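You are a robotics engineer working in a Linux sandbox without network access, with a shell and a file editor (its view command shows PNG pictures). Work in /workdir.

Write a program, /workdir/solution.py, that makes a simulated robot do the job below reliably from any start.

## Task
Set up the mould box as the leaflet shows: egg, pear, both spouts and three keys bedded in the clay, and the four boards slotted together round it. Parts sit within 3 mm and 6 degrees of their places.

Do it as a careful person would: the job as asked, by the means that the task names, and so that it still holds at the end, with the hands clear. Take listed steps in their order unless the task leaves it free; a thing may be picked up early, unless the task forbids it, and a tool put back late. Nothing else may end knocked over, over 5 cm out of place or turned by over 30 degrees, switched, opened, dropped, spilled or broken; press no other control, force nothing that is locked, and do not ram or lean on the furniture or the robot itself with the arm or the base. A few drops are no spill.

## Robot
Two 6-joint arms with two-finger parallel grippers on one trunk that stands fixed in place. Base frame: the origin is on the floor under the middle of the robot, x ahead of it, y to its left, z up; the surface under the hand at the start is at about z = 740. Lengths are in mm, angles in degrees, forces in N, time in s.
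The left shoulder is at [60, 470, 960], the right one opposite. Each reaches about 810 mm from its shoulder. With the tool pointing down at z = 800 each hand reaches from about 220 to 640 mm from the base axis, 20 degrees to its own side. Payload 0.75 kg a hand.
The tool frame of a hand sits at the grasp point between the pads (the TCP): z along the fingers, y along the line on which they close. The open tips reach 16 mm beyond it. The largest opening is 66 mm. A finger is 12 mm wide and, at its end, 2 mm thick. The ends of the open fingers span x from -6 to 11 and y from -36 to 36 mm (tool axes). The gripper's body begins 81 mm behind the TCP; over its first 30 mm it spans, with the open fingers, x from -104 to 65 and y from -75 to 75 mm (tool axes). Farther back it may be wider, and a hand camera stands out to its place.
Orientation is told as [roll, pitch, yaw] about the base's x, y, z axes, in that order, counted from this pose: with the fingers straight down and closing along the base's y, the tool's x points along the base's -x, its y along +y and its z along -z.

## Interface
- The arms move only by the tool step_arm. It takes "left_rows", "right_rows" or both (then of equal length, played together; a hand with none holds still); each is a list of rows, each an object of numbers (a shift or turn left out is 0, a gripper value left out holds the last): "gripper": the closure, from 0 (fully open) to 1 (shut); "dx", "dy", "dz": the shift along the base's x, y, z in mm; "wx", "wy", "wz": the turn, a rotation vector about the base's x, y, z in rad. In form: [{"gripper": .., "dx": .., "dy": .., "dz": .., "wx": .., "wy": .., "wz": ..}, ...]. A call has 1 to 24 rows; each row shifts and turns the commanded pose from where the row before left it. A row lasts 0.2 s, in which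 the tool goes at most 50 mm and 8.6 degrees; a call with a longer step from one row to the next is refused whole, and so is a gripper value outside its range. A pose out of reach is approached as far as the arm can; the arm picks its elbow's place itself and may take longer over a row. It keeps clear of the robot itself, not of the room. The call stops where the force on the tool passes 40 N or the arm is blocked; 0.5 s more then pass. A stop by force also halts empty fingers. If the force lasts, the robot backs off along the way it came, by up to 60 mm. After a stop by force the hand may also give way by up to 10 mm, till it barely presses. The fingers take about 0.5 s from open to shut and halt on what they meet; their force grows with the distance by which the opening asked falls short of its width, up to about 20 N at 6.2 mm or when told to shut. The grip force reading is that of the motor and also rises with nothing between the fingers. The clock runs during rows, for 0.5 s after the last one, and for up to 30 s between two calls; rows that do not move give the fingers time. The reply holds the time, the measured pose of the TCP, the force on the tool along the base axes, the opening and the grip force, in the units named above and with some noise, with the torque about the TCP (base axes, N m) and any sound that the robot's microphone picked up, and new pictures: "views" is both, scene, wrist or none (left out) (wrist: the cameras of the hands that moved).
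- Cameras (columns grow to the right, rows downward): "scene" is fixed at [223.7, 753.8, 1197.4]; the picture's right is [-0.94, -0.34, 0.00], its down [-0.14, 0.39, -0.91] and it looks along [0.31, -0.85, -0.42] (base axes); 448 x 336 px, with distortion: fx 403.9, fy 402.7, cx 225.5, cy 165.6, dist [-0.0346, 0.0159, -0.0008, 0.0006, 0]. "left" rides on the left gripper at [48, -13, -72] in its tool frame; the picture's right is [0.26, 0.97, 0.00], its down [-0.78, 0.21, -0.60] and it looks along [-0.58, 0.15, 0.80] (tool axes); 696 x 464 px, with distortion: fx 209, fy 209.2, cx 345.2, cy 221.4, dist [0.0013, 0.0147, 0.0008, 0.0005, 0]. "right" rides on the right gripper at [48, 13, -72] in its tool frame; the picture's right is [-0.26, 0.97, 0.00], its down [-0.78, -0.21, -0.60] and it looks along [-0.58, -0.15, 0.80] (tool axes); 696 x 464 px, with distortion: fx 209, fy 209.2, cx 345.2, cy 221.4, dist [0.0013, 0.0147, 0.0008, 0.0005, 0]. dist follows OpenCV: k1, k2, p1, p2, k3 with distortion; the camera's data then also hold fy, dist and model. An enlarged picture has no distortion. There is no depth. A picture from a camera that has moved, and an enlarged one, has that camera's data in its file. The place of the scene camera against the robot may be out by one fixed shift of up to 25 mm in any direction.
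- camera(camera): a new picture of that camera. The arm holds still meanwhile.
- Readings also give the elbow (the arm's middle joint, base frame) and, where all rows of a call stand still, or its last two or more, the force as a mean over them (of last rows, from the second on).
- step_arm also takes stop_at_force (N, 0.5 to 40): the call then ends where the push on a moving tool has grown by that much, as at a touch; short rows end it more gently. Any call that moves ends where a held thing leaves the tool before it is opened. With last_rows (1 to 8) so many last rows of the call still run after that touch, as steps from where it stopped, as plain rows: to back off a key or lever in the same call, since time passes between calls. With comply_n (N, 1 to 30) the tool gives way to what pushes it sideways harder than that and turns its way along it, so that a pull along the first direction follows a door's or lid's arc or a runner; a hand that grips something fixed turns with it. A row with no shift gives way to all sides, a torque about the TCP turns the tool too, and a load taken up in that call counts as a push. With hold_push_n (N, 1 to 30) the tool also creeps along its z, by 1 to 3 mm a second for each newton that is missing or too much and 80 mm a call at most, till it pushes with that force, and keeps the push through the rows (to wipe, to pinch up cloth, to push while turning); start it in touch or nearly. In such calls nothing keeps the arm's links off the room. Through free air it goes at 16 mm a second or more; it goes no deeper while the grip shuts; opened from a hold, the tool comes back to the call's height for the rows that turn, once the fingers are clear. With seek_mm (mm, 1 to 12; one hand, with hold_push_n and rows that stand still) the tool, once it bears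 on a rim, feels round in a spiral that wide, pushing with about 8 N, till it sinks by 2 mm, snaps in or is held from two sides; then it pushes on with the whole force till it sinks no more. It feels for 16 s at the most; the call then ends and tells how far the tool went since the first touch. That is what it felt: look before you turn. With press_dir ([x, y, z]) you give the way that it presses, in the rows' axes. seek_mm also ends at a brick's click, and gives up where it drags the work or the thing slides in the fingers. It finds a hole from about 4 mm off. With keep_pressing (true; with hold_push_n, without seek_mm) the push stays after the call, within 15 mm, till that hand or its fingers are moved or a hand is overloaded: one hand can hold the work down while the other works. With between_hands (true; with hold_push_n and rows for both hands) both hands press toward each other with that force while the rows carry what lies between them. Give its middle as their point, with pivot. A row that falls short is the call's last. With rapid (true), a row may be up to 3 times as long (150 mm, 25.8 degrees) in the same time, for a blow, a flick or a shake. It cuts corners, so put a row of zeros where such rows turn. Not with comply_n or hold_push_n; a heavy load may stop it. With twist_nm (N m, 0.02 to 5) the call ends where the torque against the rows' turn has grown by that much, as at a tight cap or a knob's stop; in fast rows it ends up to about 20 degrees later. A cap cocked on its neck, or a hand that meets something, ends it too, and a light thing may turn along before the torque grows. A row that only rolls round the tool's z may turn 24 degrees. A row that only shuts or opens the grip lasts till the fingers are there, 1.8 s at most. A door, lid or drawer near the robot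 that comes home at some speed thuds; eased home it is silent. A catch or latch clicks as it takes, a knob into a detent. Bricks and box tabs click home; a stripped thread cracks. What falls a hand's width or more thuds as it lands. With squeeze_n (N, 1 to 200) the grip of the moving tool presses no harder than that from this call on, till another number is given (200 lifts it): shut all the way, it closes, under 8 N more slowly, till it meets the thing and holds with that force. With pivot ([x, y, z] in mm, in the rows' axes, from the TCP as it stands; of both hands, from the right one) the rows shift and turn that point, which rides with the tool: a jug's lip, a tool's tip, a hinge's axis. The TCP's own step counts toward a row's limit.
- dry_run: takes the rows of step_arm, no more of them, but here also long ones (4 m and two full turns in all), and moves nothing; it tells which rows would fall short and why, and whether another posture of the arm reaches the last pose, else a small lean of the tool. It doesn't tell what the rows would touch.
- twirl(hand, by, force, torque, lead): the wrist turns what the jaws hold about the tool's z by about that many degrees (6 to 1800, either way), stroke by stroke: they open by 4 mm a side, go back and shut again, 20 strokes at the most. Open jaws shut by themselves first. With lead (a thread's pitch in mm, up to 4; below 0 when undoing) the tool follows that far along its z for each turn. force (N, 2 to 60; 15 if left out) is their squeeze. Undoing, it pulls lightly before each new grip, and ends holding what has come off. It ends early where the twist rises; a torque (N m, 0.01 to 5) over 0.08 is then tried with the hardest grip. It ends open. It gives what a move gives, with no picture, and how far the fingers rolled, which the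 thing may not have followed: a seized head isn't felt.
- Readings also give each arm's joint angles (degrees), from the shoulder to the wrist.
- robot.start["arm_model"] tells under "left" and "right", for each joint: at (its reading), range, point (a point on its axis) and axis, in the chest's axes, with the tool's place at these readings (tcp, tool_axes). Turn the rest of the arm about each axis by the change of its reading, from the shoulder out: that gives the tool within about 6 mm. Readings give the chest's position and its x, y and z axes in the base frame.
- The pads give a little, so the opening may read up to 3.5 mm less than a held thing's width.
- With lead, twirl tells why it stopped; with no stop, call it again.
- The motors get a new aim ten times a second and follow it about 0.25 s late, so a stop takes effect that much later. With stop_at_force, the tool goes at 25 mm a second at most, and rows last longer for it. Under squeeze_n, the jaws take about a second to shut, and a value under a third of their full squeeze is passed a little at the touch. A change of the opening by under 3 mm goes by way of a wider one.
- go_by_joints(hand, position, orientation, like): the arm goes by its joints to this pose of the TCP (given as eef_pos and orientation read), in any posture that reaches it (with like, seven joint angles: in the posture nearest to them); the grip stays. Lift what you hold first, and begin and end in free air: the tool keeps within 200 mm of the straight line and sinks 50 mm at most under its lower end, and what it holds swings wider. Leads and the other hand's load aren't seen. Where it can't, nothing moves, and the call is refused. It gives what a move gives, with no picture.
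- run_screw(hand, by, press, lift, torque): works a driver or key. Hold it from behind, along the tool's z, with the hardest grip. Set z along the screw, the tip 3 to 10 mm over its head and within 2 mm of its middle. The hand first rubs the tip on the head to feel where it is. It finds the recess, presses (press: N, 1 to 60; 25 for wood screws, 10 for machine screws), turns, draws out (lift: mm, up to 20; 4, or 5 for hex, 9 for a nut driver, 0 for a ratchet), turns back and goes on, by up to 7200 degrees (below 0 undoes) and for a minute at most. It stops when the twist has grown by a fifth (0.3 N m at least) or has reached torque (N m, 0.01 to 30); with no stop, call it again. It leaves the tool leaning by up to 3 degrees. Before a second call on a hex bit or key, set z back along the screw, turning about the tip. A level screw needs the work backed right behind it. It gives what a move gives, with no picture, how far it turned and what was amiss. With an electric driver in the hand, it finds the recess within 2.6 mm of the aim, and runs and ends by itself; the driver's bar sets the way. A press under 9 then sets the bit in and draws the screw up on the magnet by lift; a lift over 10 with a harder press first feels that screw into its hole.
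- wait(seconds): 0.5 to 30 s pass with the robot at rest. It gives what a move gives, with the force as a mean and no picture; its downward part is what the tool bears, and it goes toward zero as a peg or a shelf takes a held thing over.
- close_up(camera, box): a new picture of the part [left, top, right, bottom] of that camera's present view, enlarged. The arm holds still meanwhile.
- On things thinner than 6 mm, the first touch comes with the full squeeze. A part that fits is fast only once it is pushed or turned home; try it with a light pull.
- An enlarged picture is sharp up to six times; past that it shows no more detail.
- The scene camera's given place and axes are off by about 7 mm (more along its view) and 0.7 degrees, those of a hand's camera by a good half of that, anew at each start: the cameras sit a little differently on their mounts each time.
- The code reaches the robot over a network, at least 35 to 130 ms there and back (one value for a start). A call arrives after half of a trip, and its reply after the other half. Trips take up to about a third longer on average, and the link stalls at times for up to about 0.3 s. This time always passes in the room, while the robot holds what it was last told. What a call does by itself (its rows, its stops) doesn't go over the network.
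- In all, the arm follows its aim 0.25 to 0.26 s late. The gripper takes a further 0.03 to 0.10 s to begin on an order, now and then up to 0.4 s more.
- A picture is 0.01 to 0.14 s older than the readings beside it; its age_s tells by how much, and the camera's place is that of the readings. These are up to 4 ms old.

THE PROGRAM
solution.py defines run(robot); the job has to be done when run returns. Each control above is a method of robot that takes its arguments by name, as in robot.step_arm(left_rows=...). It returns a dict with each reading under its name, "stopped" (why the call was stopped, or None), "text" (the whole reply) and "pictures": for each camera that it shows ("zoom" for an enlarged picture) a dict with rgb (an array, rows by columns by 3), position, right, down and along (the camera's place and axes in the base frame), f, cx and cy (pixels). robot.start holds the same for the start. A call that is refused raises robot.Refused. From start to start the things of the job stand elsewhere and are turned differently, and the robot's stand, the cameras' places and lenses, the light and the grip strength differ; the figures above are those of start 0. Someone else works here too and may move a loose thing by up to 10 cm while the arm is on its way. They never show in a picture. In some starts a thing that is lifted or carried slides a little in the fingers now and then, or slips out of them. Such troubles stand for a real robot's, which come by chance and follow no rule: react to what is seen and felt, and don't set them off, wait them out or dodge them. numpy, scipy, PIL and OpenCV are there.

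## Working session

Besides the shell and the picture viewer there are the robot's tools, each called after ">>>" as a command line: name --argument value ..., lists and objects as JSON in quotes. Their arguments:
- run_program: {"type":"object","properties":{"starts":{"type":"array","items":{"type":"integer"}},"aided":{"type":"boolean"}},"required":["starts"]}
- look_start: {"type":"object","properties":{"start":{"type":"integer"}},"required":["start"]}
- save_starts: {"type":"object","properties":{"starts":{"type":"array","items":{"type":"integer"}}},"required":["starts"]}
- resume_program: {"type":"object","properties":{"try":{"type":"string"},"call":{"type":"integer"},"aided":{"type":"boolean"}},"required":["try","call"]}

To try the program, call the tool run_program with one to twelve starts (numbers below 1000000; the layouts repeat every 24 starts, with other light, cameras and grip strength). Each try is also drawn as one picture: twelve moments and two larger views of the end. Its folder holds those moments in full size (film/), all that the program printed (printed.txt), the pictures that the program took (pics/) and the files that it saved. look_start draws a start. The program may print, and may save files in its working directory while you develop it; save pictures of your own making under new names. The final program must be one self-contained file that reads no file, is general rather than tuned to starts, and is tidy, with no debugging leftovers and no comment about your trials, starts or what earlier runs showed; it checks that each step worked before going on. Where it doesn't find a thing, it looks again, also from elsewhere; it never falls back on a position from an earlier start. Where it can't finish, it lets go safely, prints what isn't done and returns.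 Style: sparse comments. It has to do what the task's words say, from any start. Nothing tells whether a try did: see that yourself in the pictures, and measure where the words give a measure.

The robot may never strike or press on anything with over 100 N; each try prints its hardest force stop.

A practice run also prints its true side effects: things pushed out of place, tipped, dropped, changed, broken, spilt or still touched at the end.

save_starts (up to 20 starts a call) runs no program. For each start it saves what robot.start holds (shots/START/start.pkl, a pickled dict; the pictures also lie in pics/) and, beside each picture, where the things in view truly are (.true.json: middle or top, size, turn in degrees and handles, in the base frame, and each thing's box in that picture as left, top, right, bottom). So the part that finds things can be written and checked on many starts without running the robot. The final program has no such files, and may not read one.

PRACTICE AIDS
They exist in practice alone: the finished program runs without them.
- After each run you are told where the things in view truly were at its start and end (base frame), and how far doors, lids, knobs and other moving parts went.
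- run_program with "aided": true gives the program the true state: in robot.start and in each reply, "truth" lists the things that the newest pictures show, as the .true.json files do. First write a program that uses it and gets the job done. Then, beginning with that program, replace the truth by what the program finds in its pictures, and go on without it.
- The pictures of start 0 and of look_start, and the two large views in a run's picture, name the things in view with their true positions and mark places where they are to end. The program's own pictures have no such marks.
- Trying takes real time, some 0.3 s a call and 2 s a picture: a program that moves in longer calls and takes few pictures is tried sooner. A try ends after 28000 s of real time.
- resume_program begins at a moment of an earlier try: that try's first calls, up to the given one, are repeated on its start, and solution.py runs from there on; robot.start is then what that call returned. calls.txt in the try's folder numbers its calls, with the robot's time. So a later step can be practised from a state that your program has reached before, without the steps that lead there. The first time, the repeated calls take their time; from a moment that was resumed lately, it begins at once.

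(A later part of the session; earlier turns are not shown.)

```bash
cd /workdir; ls; wc -l dev/*.py; cat dev/p1_math.py dev/p6_arm.py
```

```text
L
dev
dev_bak1
dev_bak2
grid.py
pics
runs
shots
solution.py
start0
tab.py
v
     6 dev/an_fine.py
    18 dev/an_fric.py
    16 dev/an_lag.py
     9 dev/an_moves.py
    19 dev/an_noise.py
    58 dev/base0.py
    19 dev/build.py
     3 dev/cal.py
   129 dev/e1.py
     4 dev/ed.py
    39 dev/expA.py
    78 dev/exp_cal.py
    20 dev/exp_grip.py
    18 dev/exp_rep.py
    36 dev/exp_survey.py
    22 dev/gripview.py
   132 dev/harness.py
    26 dev/kin0.py
     6 dev/lay.py
     5 dev/lay2.py
    39 dev/lib.py
    19 dev/off.py
   136 dev/p1_math.py
   158 dev/p2_shapes.py
    41 dev/p2a_colour.py
   161 dev/p3_fit.py
   169 dev/p4_things.py
   116 dev/p5_plan.py
   227 dev/p6_arm.py
   125 dev/p7_find.py
   361 dev/p8_world.py
   482 dev/p9_job.py
    20 dev/plot.py
    18 dev/plotlay.py
     7 dev/t_blob.py
    37 dev/t_board.py
    12 dev/t_built.py
    15 dev/t_built2.py
    39 dev/t_bundle.py
    20 dev/t_col.py
    38 dev/t_col2.py
    18 dev/t_dark.py
    17 dev/t_draw.py
    17 dev/t_find.py
    36 dev/t_finger.py
    39 dev/t_kin.py
     3 dev/t_kin2.py
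    14 dev/t_map.py
    23 dev/t_mould.py
    10 dev/t_mould2.py
    27 dev/t_parts.py
    26 dev/t_plan.py
    19 dev/t_prof.py
    19 dev/t_prof2.py
    22 dev/t_pull.py
    15 dev/t_rack.py
    12 dev/t_rack2.py
     8 dev/t_sup.py
     7 dev/t_tool.py
    13 dev/x_all.py
    10 dev/x_boards.py
    19 dev/x_fric.py
    19 dev/x_noise.py
    34 dev/x_spout.py
    23 dev/x_survey.py
  3353 total
import contextlib
import functools
import itertools

import cv2
import numpy as np
from scipy.optimize import least_squares
from scipy.spatial import ConvexHull
from scipy.spatial.transform import Rotation

DEG = np.pi / 180
X, Y, Z = np.eye(3)
HANDS = ("left", "right")
TABLE = 740.0


class Trouble(Exception):
    """A step did not work."""


# ---------------------------------------------------------------- geometry

def norm(v):
    return np.linalg.norm(v, axis=-1)


def unit(v):
    v = np.asarray(v, float)
    return v / np.maximum(norm(v), 1e-12)[..., None]


def rot(vector):
    return cv2.Rodrigues(np.asarray(vector, float))[0]


def rotvec(R):
    return Rotation.from_matrix(R[:3, :3]).as_rotvec()


def frame(p=(0, 0, 0), R=np.eye(3)):
    T = np.eye(4)
    T[:3, :3], T[:3, 3] = R, p
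    return T


def flat(x, y, yaw, z=TABLE):
    return frame((x, y, z), rot(Z * yaw))


def inv(T):
    return frame(-T[:3, :3].T @ T[:3, 3], T[:3, :3].T)


def apply(T, points):
    return np.asarray(points, float) @ T[:3, :3].T + T[:3, 3]


def nudge(six):
    return frame(six[:3], rot(six[3:]))


def as_six(T):
    return np.r_[T[:3, 3], rotvec(T)]


def shifted(T, by):
    return frame(T[:3, 3] + by, T[:3, :3])


def heading(v):
    return np.arctan2(v[1], v[0])


def angle(a, b):
    return np.arccos(np.clip(unit(a) @ unit(b), -1, 1))


def wrap(a, period=2 * np.pi):
    return (a + period / 2) % period - period / 2


def turn_onto(a, b):
    return rot(unit(np.cross(a, b)) * angle(a, b))


def blend(A, B, t):
    turn = rotvec(B[:3, :3] @ A[:3, :3].T)
    return frame(A[:3, 3] + t * (B[:3, 3] - A[:3, 3]), rot(turn * t) @ A[:3, :3])


def hand_axes(yaw, lean=0.0, toward=0.0):
    """Tool axes: fingers down at this yaw, then tipped by lean toward a heading."""
    tip = rot(lean * np.array([np.sin(toward), -np.cos(toward), 0]))
    return tip @ rot(Z * yaw) @ np.diag([-1.0, 1, -1])


# -------------------------------------------------------------- kinematics

SHOULDER = {"left": np.array([60.0, 470, 960]), "right": np.array([60.0, -470, 960])}
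UPPER_ARM = np.array([60.0, 0, 300])
FOREARM, HAND = 300.0, 199.5
JOINT_LOW = np.array([-170, -100, 5, -170, -100, -170]) * DEG
JOINT_HIGH = np.array([170, 68.5, 170, 170, 122, 170]) * DEG


def forward(hand, q):
    """The tool's frame, and each joint's axis and a point on it."""
    R, axes, points, p = np.eye(3), [], [], SHOULDER[hand]
    links = (0 * Z, UPPER_ARM, FOREARM * Z, 0 * Z, 0 * Z, HAND * Z)
    for value, axis, link in zip(q, (Z, Y, Y, Z, Y, Z), links):
        axes.append(R @ axis)
        points.append(p)
        R = R @ rot(axis * value)
        p = p + R @ link
    return frame(p, R), np.array(axes), np.array(points)


def inverse(hand, T):
    """Joints (elbow up) for one frame or a stack, and the wrist's distance from the shoulder."""
    R = T[..., :3, :3]
    w = T[..., :3, 3] - HAND * R[..., 2] - SHOULDER[hand]
    span, upper, crank = norm(w), norm(UPPER_ARM), np.arctan2(UPPER_ARM[0], UPPER_ARM[2])
    q0 = np.arctan2(w[..., 1], w[..., 0])
    q1 = np.arctan2(norm(w[..., :2]), w[..., 2]) - crank - np.arccos(
        np.clip((upper**2 + span**2 - FOREARM**2) / (2 * upper * span), -1, 1))
    q2 = crank + np.arccos(np.clip((span**2 - upper**2 - FOREARM**2) / (2 * upper * FOREARM), -1, 1))
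    c0, s0, c, s = np.cos(q0), np.sin(q0), np.cos(q1 + q2), np.sin(q1 + q2)
    fore = np.stack([np.stack(row, -1) for row in ((c0 * c, s0 * c, -s), (-s0, c0, 0 * s), (c0 * s, s0 * s, c))], -2)
    M = fore @ R
    return np.stack([q0, q1, q2, np.arctan2(M[..., 1, 2], M[..., 0, 2]), np.arccos(np.clip(M[..., 2, 2], -1, 1)),
                     np.arctan2(M[..., 2, 1], -M[..., 2, 0])], -1), span


def jacobian(hand, q, point):
    _, axes, points = forward(hand, q)
    return np.vstack([np.cross(axes, point - points).T, axes.T])


# --------------------------------------------------------------------- an arm

# How far each soft joint trails its command, and how far it gives to each newton metre.
STICK = np.array([0.25, 0.75, 0.42, 0.1, 0.1, 0.28]) * DEG
GIVE = np.array([0, 0.12, 0.2, 0.3, 0.45, 0]) * DEG


def droop(hand, q):
    T, axes, points = forward(hand, q)
    weights = ((1, 7.8, 0.3 * points[1] + 0.7 * points[2]), (2, 7.4, (points[2] + points[4]) / 2), (4, 9.8, apply(T, -110 * Z)))
    return GIVE * sum((np.arange(6) <= last) * (np.cross(axes, points - at) @ Z) * weight / 1000 for last, weight, at in weights)


def camera_frame(data):
    u, _, v = np.linalg.svd(np.c_[data["right"], data["down"], data["along"]])
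    return frame(data["position"], u @ v)


def stride(A, B, shift, turn):
    return max(norm(B[:3, 3] - A[:3, 3]) / shift, norm(rotvec(A[:3, :3].T @ B[:3, :3])) / turn)


def enlarge(robot, camera, pose, point, radius):
    """An enlarged picture of a ball of this radius."""
    data = robot.start["pictures"][camera]
    size, p = np.array(data["rgb"].shape[1::-1]), apply(inv(pose), point)
    half = np.clip(data["f"] * radius * norm(p) / max(p[2], 1)**2, size[1] / 12, size[1] / 2) * size / size[1]
    middle = np.clip(p[:2] / max(p[2], 1) * data["f"] + [data["cx"], data["cy"]], half, size - half)
    return robot.close_up(camera=camera, box=np.round(np.r_[middle - half, middle + half]).astype(int).tolist())["pictures"]["zoom"]


class View(Picture):
    """A picture from a hand's camera, placed by that arm's calibration."""

    def __init__(self, arm, data):
        super().__init__(data, None, arm.cast)
        self.arm, self.gap, self.q = arm, round(arm.gap), arm.q
        self.refresh()

    def refresh(self):
        self.tool = self.arm.frame_at(self.q)
        self.pose, self.blockers = self.tool @ self.arm.mount, [(fingers(self.gap), self.tool)]


class Arm:
    """Joint values are as the motors read them; frames are where the tool truly is."""

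    def __init__(self, robot, hand):
        self.robot, self.hand = robot, hand
        self.offsets, self.extra, self.trim, self.way = np.zeros(6), np.eye(4), np.zeros(6), np.zeros(6)
        self.held, self.grasp, self.taken, self.closure, self.samples, self.watching = None, None, None, 0.0, 0, False
        self.read(robot.start)
        self.lose_track()
        data = robot.start["pictures"][hand]
        self.mount = inv(forward(hand, self.q)[0]) @ camera_frame(data)
        self.cast = colour_cast(data["rgb"])

    def read(self, reply):
        R = Rotation.from_euler("xyz", reply[self.hand + "_orientation"], degrees=True).as_matrix() @ hand_axes(0)
        self.q = inverse(self.hand, frame(reply[self.hand + "_eef_pos"], R))[0]
        self.gap, self.angles = reply[self.hand + "_finger_gap"], reply[self.hand + "_joint angles"]
        self.force = np.array(reply[self.hand + "_ft_force"]); self.moment = np.array(reply[self.hand + "_moment"]); self.detail = 0
        if self.held:
            self.held.pose = self.pose @ inv(self.grasp)

    def lose_track(self):
        self.goal, self.unsure = self.q, True
        self.aim = self.command(self.q)

    def frame_at(self, q):
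        return forward(self.hand, q + self.offsets)[0] @ self.extra

    def joints(self, T):
        q, span = inverse(self.hand, T @ inv(self.extra))
        if span > LONGEST + 5 or (q < JOINT_LOW - 4 * DEG).any() or (q > JOINT_HIGH + 4 * DEG).any():
            raise Trouble(f"a pose is out of the {self.hand} arm's reach")
        return q - self.offsets

    @property
    def pose(self):
        return self.frame_at(self.q)

    @property
    def target(self):
        return self.frame_at(self.goal)

    @property
    def joint_points(self):
        """Elbow, wrist and grasp point."""
        return np.r_[forward(self.hand, self.q + self.offsets)[2][[2, 4]], [self.pose[:3, 3]]]

    @property
    def limbs(self):
        elbow, wrist, _ = self.joint_points
        return [(FOREARM_SHAPE, frame(elbow, turn_onto(Z, wrist - elbow))), (HOUSING_SHAPE, self.pose), (fingers(round(self.gap)), self.pose)]

    def command(self, q):
        return forward(self.hand, q - droop(self.hand, q) + self.way * STICK + self.trim)[0]

    def send(self, rows, **options):
        for i in range(0, len(rows), 24):
            reply = self.robot.step_arm(**{self.hand + "_rows": rows[i:i + 24]}, **options)
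            self.read(reply)
            if reply["stopped"]:
                self.lose_track()
                raise Trouble(f"the {self.hand} arm stopped: {reply['stopped']}")

    def follow(self, path, hold=1, gap=None):
        """One row for each set of joints, with the joints' lag made up for."""
        rows = []
        for q in path:
            self.way = np.clip(self.way + (q - self.goal) / (0.1 * STICK), -1, 1)
            aim = self.command(q)
            count = int(stride(self.aim, aim, 48, 8.3 * DEG)) + 1
            step = np.r_[aim[:3, 3] - self.aim[:3, 3], rotvec(aim[:3, :3] @ self.aim[:3, :3].T)] / count
            rows += [dict(zip(("dx", "dy", "dz", "wx", "wy", "wz"), step.tolist())) for _ in range(count)]
            self.goal, self.aim = q, aim
        if gap is not None:
            rows[0]["gripper"] = self.closure = float(np.clip(1 - gap / OPEN, 0, 1))
        self.send(rows + [{"dx": 0.0}] * hold)

    def grip(self, gap, steps=1):
        closure = float(np.clip(1 - gap / OPEN, 0, 1))
        self.send([{"gripper": c} for c in np.linspace(self.closure, closure, steps + 1)[1:].tolist()])
        self.closure = closure

    def straight(self, *frames, step=8.0):
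        path, start = [], self.target
        for end in frames:
            count = int(stride(start, end, step, step / 300)) + 1
            path += [self.joints(blend(start, end, (i + 1) / count)) for i in range(count)]
            start = end
        return path

    def move(self, *frames, step=8.0, **options):
        self.follow(self.straight(*frames, step=step), **options)

    def arrive(self, T, onward, tolerance=1.0, tries=3):
        """Come to T with each joint already going the way that leads on by `onward`; repeat till it is met."""
        goal = self.joints(T)
        ahead = goal - self.joints(shifted(T, -unit(onward)))
        way = np.where(abs(ahead) > 0.004 * STICK, np.sign(ahead), np.where(self.way < 0, -1, 1))
        start = goal - way * np.maximum(abs(ahead) * 8, 0.6 * STICK + 0.15 * DEG)
        for _ in range(tries):
            self.follow([(self.goal + start) / 2, start, start, *np.linspace(start, goal, 5)[1:]])
            miss = self.pose[:3, 3] - T[:3, 3]
            along = miss @ unit(onward)
            if norm(miss) > 11:
                raise Trouble(f"something is in the {self.hand} hand's way")
            if norm(miss - along * unit(onward)) < tolerance and abs(along) < 2 * tolerance \
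                    and stride(self.pose, T, np.inf, 0.8 * DEG) < tolerance:
                return True
            self.learn()
        return False

    def learn(self):
        """Each move ends a little off at random, so the misses are averaged."""
        self.samples += 1
        self.trim = np.clip(self.trim + max(1.4 / (self.samples + 1), 0.35) * (self.goal - self.q), -2 * DEG, 2 * DEG)

    def slide(self, T):
        """Go to T against a load, making up for what the arm gives."""
        start = self.target
        count = int(stride(start, T, 18, 1)) + 1
        for i in [*range(1, count + 1), count]:
            self.move(blend(start, T, i / count), step=3)
            if norm(self.pose[:3, 3] - self.target[:3, 3]) > 25:
                raise Trouble("something is in the way")
            self.learn()

    def raised(self, q, height):
        T = lifted(self.frame_at(q), height)
        wrist = apply(T, -HAND * Z) - SHOULDER[self.hand]
        found = inverse(self.hand, shifted(T, -unit(wrist) * max(norm(wrist) - LONGEST + 6, 0)) @ inv(self.extra))[0] - self.offsets
        if found[4] > 12 * DEG and abs(found - q)[[3, 5]].max() < 35 * DEG and abs(found[5]) < JOINT_HIGH[5] + 3 * DEG:
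            return found
        return q - height / 500 * np.eye(6)[1]

    def travel(self, T, bodies, gap=None):
        """Go to T by the lowest way that keeps the hand and its load off the bodies."""
        goal = self.joints(T)
        points = np.r_[HOUSING_POINTS, finger_points(round(max(self.gap, gap or 0)))]
        if self.held:
            shape = self.held.shape
            load = shape.edges[::6, :3] if self.held.kind in BOARDS else shape.tips[::3]
            points = np.r_[points, with_margin(apply(inv(self.grasp), load), 0)]
        best = None
        for up, down in sorted(itertools.product((0, 35, 70, 110, 160), repeat=2), key=sum):
            stops = [self.goal, self.raised(self.goal, up), self.raised(goal, down), goal]
            path = np.concatenate([np.linspace(a, b, count, endpoint=False) for a, b, count in zip(stops, stops[1:], (5, 30, 5))] + [[goal]])
            frames = np.array([self.frame_at(q) for q in path])
            length = np.r_[0, np.cumsum([stride(a, b, 1, 0.25 * DEG) + 1e-6 for a, b in zip(frames, frames[1:])])]
            room = clearance(frames, points, bodies)
            wanted = np.minimum(25, np.minimum(room[0] - 2 + 0.15 * length, room[-1] - 2 + 0.15 * (length[-1] - length)))
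            if best is None or (room - wanted).min() > best[0]:
                best = (room - wanted).min(), path, length
            if best[0] >= 0:
                break
        if best[0] < -12:
            raise Trouble(f"no clear way for the {self.hand} hand")
        _, path, length = best
        count = int(length[-1] / 27) + 3
        t = np.arange(1, count + 1) / count
        marks = length[-1] * (t - 0.07 * np.sin(2 * np.pi * t))
        self.trim, self.samples, self.watching = np.zeros(6), 0, False
        self.follow(np.array([np.interp(marks, length, column) for column in path.T]).T, gap=gap)
        if self.unsure and room[-1] > 30:
            self.synchronise()
        self.learn()

    def synchronise(self):
        """Rows only tell changes; this makes the commanded pose known again."""
        euler = Rotation.from_matrix(self.aim[:3, :3] @ hand_axes(0)).as_euler("xyz", degrees=True)
        try:
            self.read(self.robot.go_by_joints(hand=self.hand, position=self.aim[:3, 3].tolist(),
                                              orientation=euler.tolist(), like=list(self.angles)))
            self.unsure = False
        except self.robot.Refused:
            pass

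    def look(self):
        return View(self, self.robot.camera(camera=self.hand)["pictures"][self.hand])

    def look_at(self, point, radius):
        return View(self, enlarge(self.robot, self.hand, self.pose @ self.mount, point, radius))
```

```bash
cd /workdir; cat dev/p9_job.py
```

```text
# --------------------------------------------------------------------- the job

REGRASP = 5.0
BEDDED = sum(STOCK.values())
# The way down into a place, as (outward, up) from it. A long board feels its way along the clay.
DESCENT = {"key": [(0, 14), (0, -1)],
           "long": [(3.5, 50), (3.5, 22), (-2.8, 20.5), (-2.2, 11), (-0.3, 6), (0, 0)],
           "short": [(0.5, 88), (0.5, 44), (0.8, 34), (1.8, 31), (1.5, 22), (0.3, -1)]}
# How far the mould or the rack may be drawn nearer and how much askew, and what speaks against it.
DRAWS = [(0, 0, 0)] + [(distance, turn * DEG, cost + 2 * bool(turn)) for distance, cost in ((38, 4), (80, 9), (120, 12)) for turn in (0, -20, 20)]


def offset(thing, place):
    """A thing's shift from its place, and its turn."""
    pose = nearest_turn(thing.kind, thing.pose, place)
    return pose[:3, 3] - place[:3, 3], norm(rotvec(pose[:3, :3] @ place[:3, :3].T))


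class Job(World):

    # Planning

    def spots(self, kind):
        """Poses on free table in which a thing can be left for a new grip."""
        free = self.free.copy()
        for shape, pose in self.bodies():
            free &= shape.distance(apply(inv(pose), np.dstack([GRID, np.full(free.shape, TABLE + 10)]))) > 6
        room = cv2.distanceTransform(np.uint8(free), cv2.DIST_L2, 5) * CELL
        poses = []
        for wanted in ((330, 0), (400, -220), (400, 220)):
            for height, rise in RESTS[kind]:
                for toward in np.arange(0, 180, 30) if kind in BOARDS else [0] if rise > 1 else np.arange(0, 360, 30):
                    along = rot(Z * toward * DEG)[:2, 0] / CELL
                    offsets = np.linspace(-90, 90, 7) if kind in BOARDS else [0]
                    least = np.min([np.roll(room, np.round(along * d).astype(int), (0, 1)) for d in offsets], 0)
                    cost = norm(GRID - wanted) + 1e4 * (least < (22 if kind in BOARDS else PARTS[kind].size + 22))
                    if cost.min() < 200:
                        at = np.r_[GRID[np.unravel_index(cost.argmin(), cost.shape)], TABLE + height]
                        poses.append(resting(at, toward * DEG, rise))
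        return poses

    def stations(self, index, aside):
        """Where a thing may go next, its place first: the poses, each grasp's cost there, and the cost from there on."""
        kind, place = PLACES[index]
        bodies = self.bodies(self.occupant(index))
        poses = [self.mould.pose @ place] + (self.spots(kind) if aside else [])
        table = np.array([np.concatenate([rate_grasps(arm.hand, kind, pose, bodies, True)[0] for arm in self.arms]) for pose in poses])
        legs = (table[:, None] + table).min(-1) + REGRASP
        onward = np.r_[0, legs[1:, 0]]
        onward[1:] = (legs + onward)[1:].min(1)
        return poses, table, onward

    def occupant(self, index):
        return next((thing for thing in self.things if thing.place == index), None)

    def plan(self, index):
        """The hand, the thing and the tool's frame to take it with, and the stations for its way."""
        kind = PLACES[index][0]
        things = [self.occupant(index)] if self.occupant(index) else [t for t in self.things if t.kind == kind and t.place is None]
        if not things:
            raise Trouble(f"no {kind} was found")
        picks = [[rate_grasps(arm.hand, kind, thing.pose, self.bodies(thing), False) for arm in self.arms] for thing in things]
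        costs, frames = (np.array([np.concatenate([rated[k] for rated in pick]) for pick in picks]) for k in (0, 1))
        for aside in (False, True):
            stations = _, table, onward = self.stations(index, aside)
            total = costs + (table + onward[:, None]).min(0)
            if total.min() < REGRASP + 4:
                break
        if not np.isfinite(total.min()):
            raise Trouble(f"no way to bring the {kind} to its place")
        which, grasp = np.unravel_index(total.argmin(), total.shape)
        self.detail = total.min()
        return self.arms[2 * grasp // total.shape[1]], things[which], frames[which, grasp], stations

    def delivery(self, arm, poses, onward):
        """For the grip as it is: the best station's cost and number, the thing's turn there and how much higher to let go."""
        kind = arm.held.kind
        frames = np.reshape(poses, (-1, 1, 4, 4)) @ turns(kind, 4) @ arm.grasp
        cost, raised = rate(arm.hand, kind, frames, self.bodies(), True)
        cost = cost + onward[:, None] + 0.15 * abs(inverse(arm.hand, frames)[0] - arm.goal).max(-1)
        if not np.isfinite(cost).any():
            raise Trouble(f"the {kind} can't be put down as it is held")
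        station, turn = np.unravel_index(cost.argmin(), cost.shape)
        return station, turns(kind, 4)[turn], raised[station, turn]

    # Handling

    def holds(self, arm):
        width = PINCH[arm.held.kind][1]
        return 0.55 * width - 1 < arm.gap < 1.3 * width + 6

    def check_grip(self, arm):
        if not self.holds(arm):
            raise Trouble(f"the {arm.held.kind} is not in the hand")

    def reach(self, arm, T):
        arm.move(backed(T, 42))
        arm.arrive(backed(T, 30), T[:3, 2], 1.6)
        arm.move(T, step=5)

    def close_in(self, arm, thing, T):
        """Bring the open fingers round a thing, after a new look at it."""
        kind, grasp = thing.kind, inv(thing.pose) @ T
        self.go(arm, backed(T, 60), PINCH[kind][1] + (24 if kind in BOARDS else 14))
        self.refit(arm, thing)
        if stride(thing.pose @ grasp, T, 15, 12 * DEG) > 1:
            raise Trouble(f"the {kind} has moved")
        self.reach(arm, thing.pose @ grasp)

    def look_at_held(self, arm):
        return arm.look() if arm.held.kind in BOARDS else arm.look_at(apply(arm.pose, 10 * Z), arm.held.shape.size + 10)

    def pick(self, arm, thing, T):
        self.close_in(arm, thing, T)
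        grasp = inv(thing.pose) @ arm.pose
        middle = inv(grasp) @ np.r_[grasp[:3, 3] * [thing.kind in BOARDS, 0, 1], 1]
        arm.grip(0, 4)
        arm.held, arm.grasp = thing, grasp @ frame(middle[1] * Y)
        arm.taken, thing.place, thing.seated = arm.grasp, None, None
        self.check_grip(arm)
        arm.move(lifted(arm.pose, 30 if thing.kind in PARTS or thing.slot is not None else 45), step=4)
        self.check_grip(arm)
        self.filled, thing.slot = [slot for slot in self.filled if slot != thing.slot], None
        self.fit_held(arm, [self.look_at_held(arm)])
        arm.taken = arm.grasp

    def withdraw(self, arm, wider):
        if wider:
            arm.grip(arm.gap + wider, 2)
        arm.move(backed(arm.pose, 12), step=3, hold=0)
        arm.move(backed(arm.target, 45), step=12, gap=OPEN)

    def release(self, arm, place=None):
        thing = arm.held
        thing.pose, thing.place, arm.held = arm.pose @ inv(arm.grasp), place, None
        self.withdraw(arm, 16 if thing.kind in BOARDS else 8)

    def lower(self, arm, stages, slack=4.8, along=0 * X):
        """Go down in short steps, keeping the place true `along`; false if the thing meets something before the end."""
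        start, back = arm.target, 0 * X
        for stage in stages:
            count = int(stride(start, stage, 10, 1)) + 1
            for T in (blend(start, stage, (i + 1) / count) for i in range(count)):
                arm.move(shifted(T, back), step=2.5)
                lag = (arm.pose - T)[:3, 3]
                if lag[2] > 6.5:
                    return arm.pose[2, 3] - stages[-1][2, 3] < slack
                if T[2, 3] - stages[-1][2, 3] > 44 and lag[2] < 2.5:
                    arm.learn()
                else:
                    back = back - 0.5 * (lag @ along) * along
            start = stage
        return lag[2] < slack

    def set_aside(self, arm, pose, raised):
        thing, standing = arm.held, abs(pose[2, 2]) > 0.9
        self.go(arm, lifted(pose @ arm.grasp, 25))
        self.check_grip(arm)
        with contextlib.suppress(Trouble):
            self.fit_held(arm, [self.look_at_held(arm)])
        T = lifted(pose @ arm.grasp, -2 if standing else raised)
        arm.arrive(lifted(T, 16), -Z, 1.6)
        self.lower(arm, [T])
        self.release(arm)
        thing.pose = frame([*thing.pose[:2, 3], pose[2, 3]], pose[:3, :3])

    def aim_for(self, index, mould):
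        """A place's pose; for a short board, that of the slots as they stand."""
        kind, place = PLACES[index]
        poses = [inv(self.mould.pose) @ t.pose for t in self.riders(self.mould) if t.kind == "long"]
        if kind == "short" and len(poses) == 2:
            side = np.sign(place[0, 3])
            ends = [apply(pose, (side * np.sign(pose[0, 0]) * SHORT_AT, 0, 20)) for pose in poses]
            ends = [np.r_[side * max(side * x, SHORT_AT - 0.8), y, place[2, 3]] for x, y, _ in ends]
            place = frame(np.mean(ends, 0), rot(Z * wrap(heading(ends[1] - ends[0]) - np.pi / 2, np.pi)) @ ACROSS)
        return mould @ place

    def insert(self, arm, index, turn, raised):
        kind, place = PLACES[index]
        way = [(out, max(up, raised - 1) if raised else up) for out, up in DESCENT.get(kind, [(0, raised + 10), (0, -1)])]

        def tools(mould):
            T, outward = self.aim_for(index, mould) @ turn @ arm.grasp, mould[:3, :3] @ unit(place[:3, 3] * [1, 1, 0])
            return [shifted(T, out * outward + up * Z) for out, up in way]

        self.go(arm, lifted(tools(self.mould.pose)[0], 0 if kind == "short" else 8))
        failures, settled = 0, False
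        for _ in range(14):
            self.check_grip(arm)
            if failures or kind in BOARDS:
                self.watch(arm)
            view = arm.look()
            mould = self.sight_mould(view)
            self.fit_held(arm, [view if kind in BOARDS else self.look_at_held(arm)] + self.from_aside(arm, mould))
            hover, *stages = tools(mould)
            miss = (arm.pose @ inv(arm.grasp))[:3, 3] - (hover @ inv(arm.grasp))[:3, 3]
            self.detail = miss, stride(arm.pose, hover, np.inf, DEG)
            if norm(miss[:2]) > 15:
                self.go(arm, lifted(hover, 8))
                continue
            if not settled or norm(miss[:2]) > 1.4 or stride(arm.pose, hover, np.inf, (2 if kind in BOARDS else 3) * DEG) > 1:
                settled = True
                arm.arrive(hover, -Z, 0.8, 6)
                if kind not in ("egg", "pear"):
                    continue
            if self.lower(arm, stages, 10 if kind in BOARDS else 4.8, self.mould.pose[:3, 0] * (kind == "long")):
                return self.release(arm, index)
            arm.move(hover, step=4)
            failures, settled = failures + 1, False
            if failures == 5:
                break
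        raise Trouble(f"the {kind} doesn't go into its place")

    # Sliding things

    def shove(self, point, way, distance, top, moving):
        """Push with the shut fingertips on an upright face, which they meet at the point and no more than `top` above it."""
        frames = np.tile(np.eye(4), (len(attitudes()), 1, 1))
        tips = (finger_points(0)[:, :3] - [PAD_X, 0, TIP]) @ attitudes().transpose(0, 2, 1)
        rise = -tips[..., 2].min(1)
        lead = np.where(tips[..., 2] + rise[:, None] < top, tips @ way, -np.inf).max(1)
        frames[:, :3, :3] = attitudes()
        frames[:, :3, 3] = point - attitudes() @ [PAD_X, 0, TIP] + np.outer(rise, Z) - np.outer(lead, way)
        starts, ends = frame(-10 * way) @ frames, frame(distance * way) @ frames
        points = np.r_[HOUSING_POINTS, finger_points(0)]
        staying = [body for body in self.bodies() if not any(body[1] is thing.pose for thing in moving)]
        room = np.minimum(clearance(starts, points, self.bodies()), clearance(ends, points, staying))
        cost = beyond(lead, 0, 6) + beyond(np.arccos(-attitudes()[:, 2, 2]), 0, 35 * DEG) + np.where(room > -0.5, beyond(-room, -1, 1), np.inf)
        costs = np.array([cost + np.max([strain(arm.hand, T) for T in (lifted(starts, 50), starts, ends)], 0)
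                          + 0.4 * abs(inverse(arm.hand, starts)[0] - arm.goal).max(1) for arm in self.arms])
        if not np.isfinite(costs.min()):
            raise Trouble("no hand can push there")
        which, best = np.unravel_index(costs.argmin(), costs.shape)
        arm = self.arms[which]
        self.go(arm, lifted(starts[best], 50), 0)
        arm.move(lifted(starts[best], 30))
        arm.arrive(lifted(starts[best], 20), -Z, 1.6)
        if not self.lower(arm, [starts[best]]):
            raise Trouble("the fingers met something on their way down")
        arm.slide(ends[best])
        arm.move(shifted(arm.pose, 3 * Z - 8 * way), step=3, hold=0)
        arm.move(lifted(arm.target, 55), step=12)
        arm.grip(OPEN)
        return arm

    def drag(self, arm, base, shift, gap):
        """Pinch what is between the fingers and draw the base along by it."""
        arm.grip(gap, 4)
        start = arm.pose
        arm.slide(shifted(start, shift))
        moved = (arm.pose - start)[:3, 3] * [1, 1, 0]
        arm.move(arm.pose)
        self.withdraw(arm, 7)
        self.relocate(base, shifted(base.pose, moved))

    def best_draw(self, base, way, burden):
        """The shift of the mould or the rack that eases the work most and meets least on its way."""
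        moving = [base, *self.riders(base)]
        points = with_margin(np.concatenate([apply(t.pose, t.shape.edges[::4, :3]) for t in moving]), 0)
        staying = [body for body in self.bodies() if not any(body[1] is t.pose for t in moving)]
        best = np.inf, None
        for distance, turn, cost in DRAWS:
            shift = distance * rot(Z * turn) @ way
            for shape, pose in staying:
                room = clearance(np.array([frame(t * shift) for t in np.linspace(0, 1, 7)]), points, [(shape, pose)], 0)
                cost += (room.min() < min(room[0] - 2, 8)) * (4 if isinstance(shape, Turned) else 30)
            if cost < best[0]:
                best = min(best, (cost + burden(shift), shift), key=lambda option: option[0])
            self.detail = log("draw", base.kind, distance, turn / DEG, cost, best[0])
        return best[1]

    def draw_mould(self):
        """Draw the mould nearer if its far side is hard to reach; true if it isn't."""
        def burden(shift):
            pose, taker = shifted(self.mould.pose, shift), self.arms[int(self.rack.pose[1, 3] < 0)]
            return sum(min(40, *(rate_grasps(arm.hand, kind, pose @ place, [(MOULD, pose), PLATFORM], True)[0].min()
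                                 + REGRASP * (arm is not taker) for arm in self.arms)) for kind, place in PLACES if kind in BOARDS)

        side = min((X, -X, Y, -Y), key=lambda side: self.mould.pose[0, :3] @ side)
        shift = self.best_draw(self.mould, self.mould.pose[:3, :3] @ side, burden)
        if not shift.any():
            return True
        handle = frame((59.5 * side[0], 10, CLAY_TOP), ACROSS)
        holds = np.array([handle @ pinch(0 * Z, 8, pitch * DEG, flip) for pitch in range(-30, 31, 10) for flip in (0, np.pi)])
        frames = self.mould.pose @ holds
        cost = beyond(np.arccos(-frames[:, 2, 2]), 0, 25 * DEG) + 99 * (clearance(frames, HOUSING_POINTS, self.bodies()) < 0)
        costs = np.array([cost + np.max([strain(arm.hand, frame(step) @ frames) for step in (0 * Z, 60 * Z, shift)], 0) for arm in self.arms])
        if not np.isfinite(costs.min()):
            return True
        which, best = np.unravel_index(costs.argmin(), costs.shape)
        arm, goal = self.arms[which], self.mould.pose[:3, 3] + shift
        self.go(arm, backed(frames[best], 60), 32)
        self.reach(arm, self.sight_mould(arm.look()) @ holds[best])
        self.drag(arm, self.mould, shift, 12)
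        self.sight_mould(arm.look())
        return norm(self.mould.pose[:3, 3] - goal) < 25

    def draw_rack(self):
        """Draw the rack nearer if a board in it is hard to reach; true if none is."""
        boards = self.riders(self.rack)

        def costs(board, shift):
            others = [(t.shape, shifted(t.pose, shift)) for t in boards if t is not board] + [PLATFORM]
            rated = [rate_grasps(arm.hand, board.kind, shifted(board.pose, shift), others, False) for arm in self.arms]
            return [np.concatenate([part[k] for part in rated]) for k in (0, 1)]

        shift = self.best_draw(self.rack, self.rack.pose[:3, 1] * -np.sign(self.rack.pose[0, 1]),
                               lambda shift: sum(min(costs(board, shift)[0].min(), 40) for board in boards))
        if not shift.any():
            return True
        board = max(boards, key=lambda board: board.pose[:3, 3] @ shift)
        cost, frames = costs(board, 0 * X)
        cost = cost + costs(board, shift)[0] + (apply(inv(board.pose), frames[:, :3, 3])[:, 0] / 12)**2
        if not np.isfinite(cost.min()):
            return True
        arm = self.arms[2 * cost.argmin() // len(cost)]
        self.close_in(arm, board, frames[cost.argmin()])
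        self.drag(arm, self.rack, shift, 0)
        self.refit(arm, board)

    def restore_rack(self):
        """Push the rack back if it was drawn far; true once it is near where it stood."""
        rack, back = self.rack, (self.rack_home - self.rack.pose)[:3, 3]
        if norm(back) < 40:
            return True
        side = -Y * np.sign(rack.pose[:3, 1] @ back)
        way = -rack.pose[:3, :3] @ side
        self.shove(apply(rack.pose, 84.3 * side + 15 * Z), way, back @ way - 8, 12, [rack])
        self.relocate(rack, shifted(rack.pose, (back @ way - 8) * way))
        if not self.sight_rack(rack.pose):
            raise Trouble("the rack doesn't show clearly")

    # Checking

    def inspect(self, arm, things):
        """Measure things that have been put in their places."""
        wide = arm.look()
        mould = self.sight_mould(wide)
        aside, move = self.from_aside(arm, mould), mould @ inv(self.mould.pose)
        for thing in things:
            kind, place = PLACES[thing.place]
            guess = nearest_turn(kind, mould @ place, thing.pose)
            others = [(shape, lifted(move @ pose, -(shape is MOULD and kind in PARTS))) for shape, pose in self.bodies(thing)]
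            if kind in BOARDS:
                views, sigma, guesses = [wide] + aside, [2, 1, 1.5, 0.02, 0.012, 0.01], [guess, lifted(guess, 6), thing.pose]
            else:
                views, sigma = [arm.look_at(guess[:3, 3], thing.shape.size + 18)] + aside, [2, 2, 1.5, 0.03, 0.03, 1e-3]
                guesses = [guess, *[guess @ frame(out * Z) for out in ((5, 10) if kind == "spout" else (5,))], thing.pose]
            fit = best_fit(views, thing.shape, guesses, sigma, 6, others, enough=0.88)
            if fit.support < 0.6 and kind in PARTS:
                fit = self.identify(views[0], kind, guess[:3, 3], others) or fit
            if fit.support < 0.5:
                self.forget(thing)
                raise Trouble(f"the {kind} is not in its place")
            thing.pose = inv(move) @ fit.pose
            shift, turn = offset(thing, self.mould.pose @ place)
            shift = shift @ self.mould.pose[:3, :3]
            plan = shift[:2] * ({"long": (1, 0.5), "short": (0.6, 0.8)}.get(kind, 1))
            thing.seated = bool(norm(plan) < 2.6 and abs(shift[2] - 0.7) < 2.8 and turn < 6 * DEG and (kind != "spout" or shift[1] < 1.8))
            self.detail = self.detail_hook(thing, fit, views, shift, turn)
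            if thing.seated and kind in BOARDS:
                along, across, _ = shift @ place[:3, :3]
                thing.pose = self.mould.pose @ place @ frame((along, np.clip(across, -0.5, 0.5), 0))

    def survey(self, things):
        self.inspect(self.face(apply(self.mould.pose, 40 * Z), 230), things)

    # The whole

    def advance(self, index):
        """One step toward filling a place; true once it is filled."""
        thing, (kind, place) = self.occupant(index), PLACES[index]
        if thing and thing.seated is None:
            self.survey([thing])
        if thing and thing.seated:
            return True
        if thing and kind == "spout":
            shift, turn = offset(thing, self.mould.pose @ place)
            x, y, z = shift @ self.mould.pose[:3, :3]
            if abs(x) < 4 and y > 1 and z < 3 and turn < 15 * DEG:
                thing.seated = None
                point = apply(self.mould.pose, place[:3, 3] + [0, y + 13.6, 1.5])
                return self.inspect(self.shove(point, -self.mould.pose[:3, 1], y + 2.2, 11, [thing]), [thing])
        arm, thing, T, (poses, _, onward) = self.plan(index)
        self.pick(arm, thing, T)
        station, turn, raised = self.delivery(arm, poses, onward)
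        if station:
            self.set_aside(arm, poses[station] @ turn, raised)
        else:
            self.insert(arm, index, turn, raised)
            self.inspect(arm, [thing])

    def put_away(self, arm):
        """Free a hand that still has a thing."""
        thing = arm.held
        if not self.holds(arm):
            arm.held, thing.slot = None, None
            self.forget(thing)
            return
        if arm.pose[2, 3] < TABLE + (170 if thing.kind in BOARDS else 80):
            arm.follow(np.linspace(arm.goal, arm.raised(arm.goal, 50), 9)[1:])
        poses = self.spots(thing.kind)
        station, turn, raised = self.delivery(arm, poses, np.zeros(len(poses)))
        self.set_aside(arm, poses[station] @ turn, raised)

    def recover(self):
        for arm in self.arms:
            if arm.held:
                self.put_away(arm)
            if arm.pose[2, 3] < TABLE + 95:
                arm.grip(arm.gap + 6)
                arm.follow(np.linspace(arm.goal, arm.raised(arm.goal, 50), 9)[1:])

    def regroup(self):
        self.recover()
        if not self.rack or any(map(self.lacking, STOCK)):
            self.take_stock()
        return True

    def persist(self, step, *arguments, tries=10):
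        """Repeat a step till it tells that it is done, clearing up after each mishap."""
        trouble = None
        for _ in range(tries):
            try:
                if trouble:
                    self.regroup()
                    trouble = None
                if step(*arguments):
                    return
            except (Trouble, self.robot.Refused) as error:
                trouble = error
                print(f"Trying again: {error}")
                self.detail = troubled(error)
        raise Trouble(trouble or "it would not come right")

    def complete(self, count):
        """Fill the first so many places, and see that all of them hold."""
        for index in range(count):
            self.persist(self.advance, index)
        self.survey(self.riders(self.mould))
        return all(thing.seated for thing in self.riders(self.mould))

    def attempt(self, step):
        """A step that only eases the work or tidies up, so the job goes on without it."""
        try:
            self.persist(step, tries=3)
        except Trouble as error:
            print(f"Left as it is: {error}")
            self.persist(self.regroup, tries=2)

    def work(self):
        if not self.mould:
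            self.take_stock(self.calibrate())
            self.detail = checkpoint(self, "a")
        if not self.riders(self.mould):
            self.attempt(self.draw_mould)
        if not self.occupant(BEDDED):
            self.persist(self.complete, BEDDED, tries=3)
            self.detail = checkpoint(self, "b")
            self.attempt(self.draw_rack)
        self.persist(self.complete, len(PLACES), tries=3)
        self.detail = checkpoint(self, "z")
        self.attempt(self.restore_rack)

    def stand_down(self):
        """Put down what is still held, and take the hands away."""
        for step in (self.recover, self.recover, *[functools.partial(self.park, arm) for arm in self.arms]):
            with contextlib.suppress(Trouble, self.robot.Refused):
                step()


def run(robot):
    job = Job(robot)
    try:
        job.work()
    except (Trouble, robot.Refused) as error:
        print(f"Giving up: {error}")
    job.stand_down()
    missing = [kind for index, (kind, _) in enumerate(PLACES) if not (job.occupant(index) and job.occupant(index).seated)]
    print(f"Not in place: {', '.join(missing)}" if missing else "The mould box is set up.")
```

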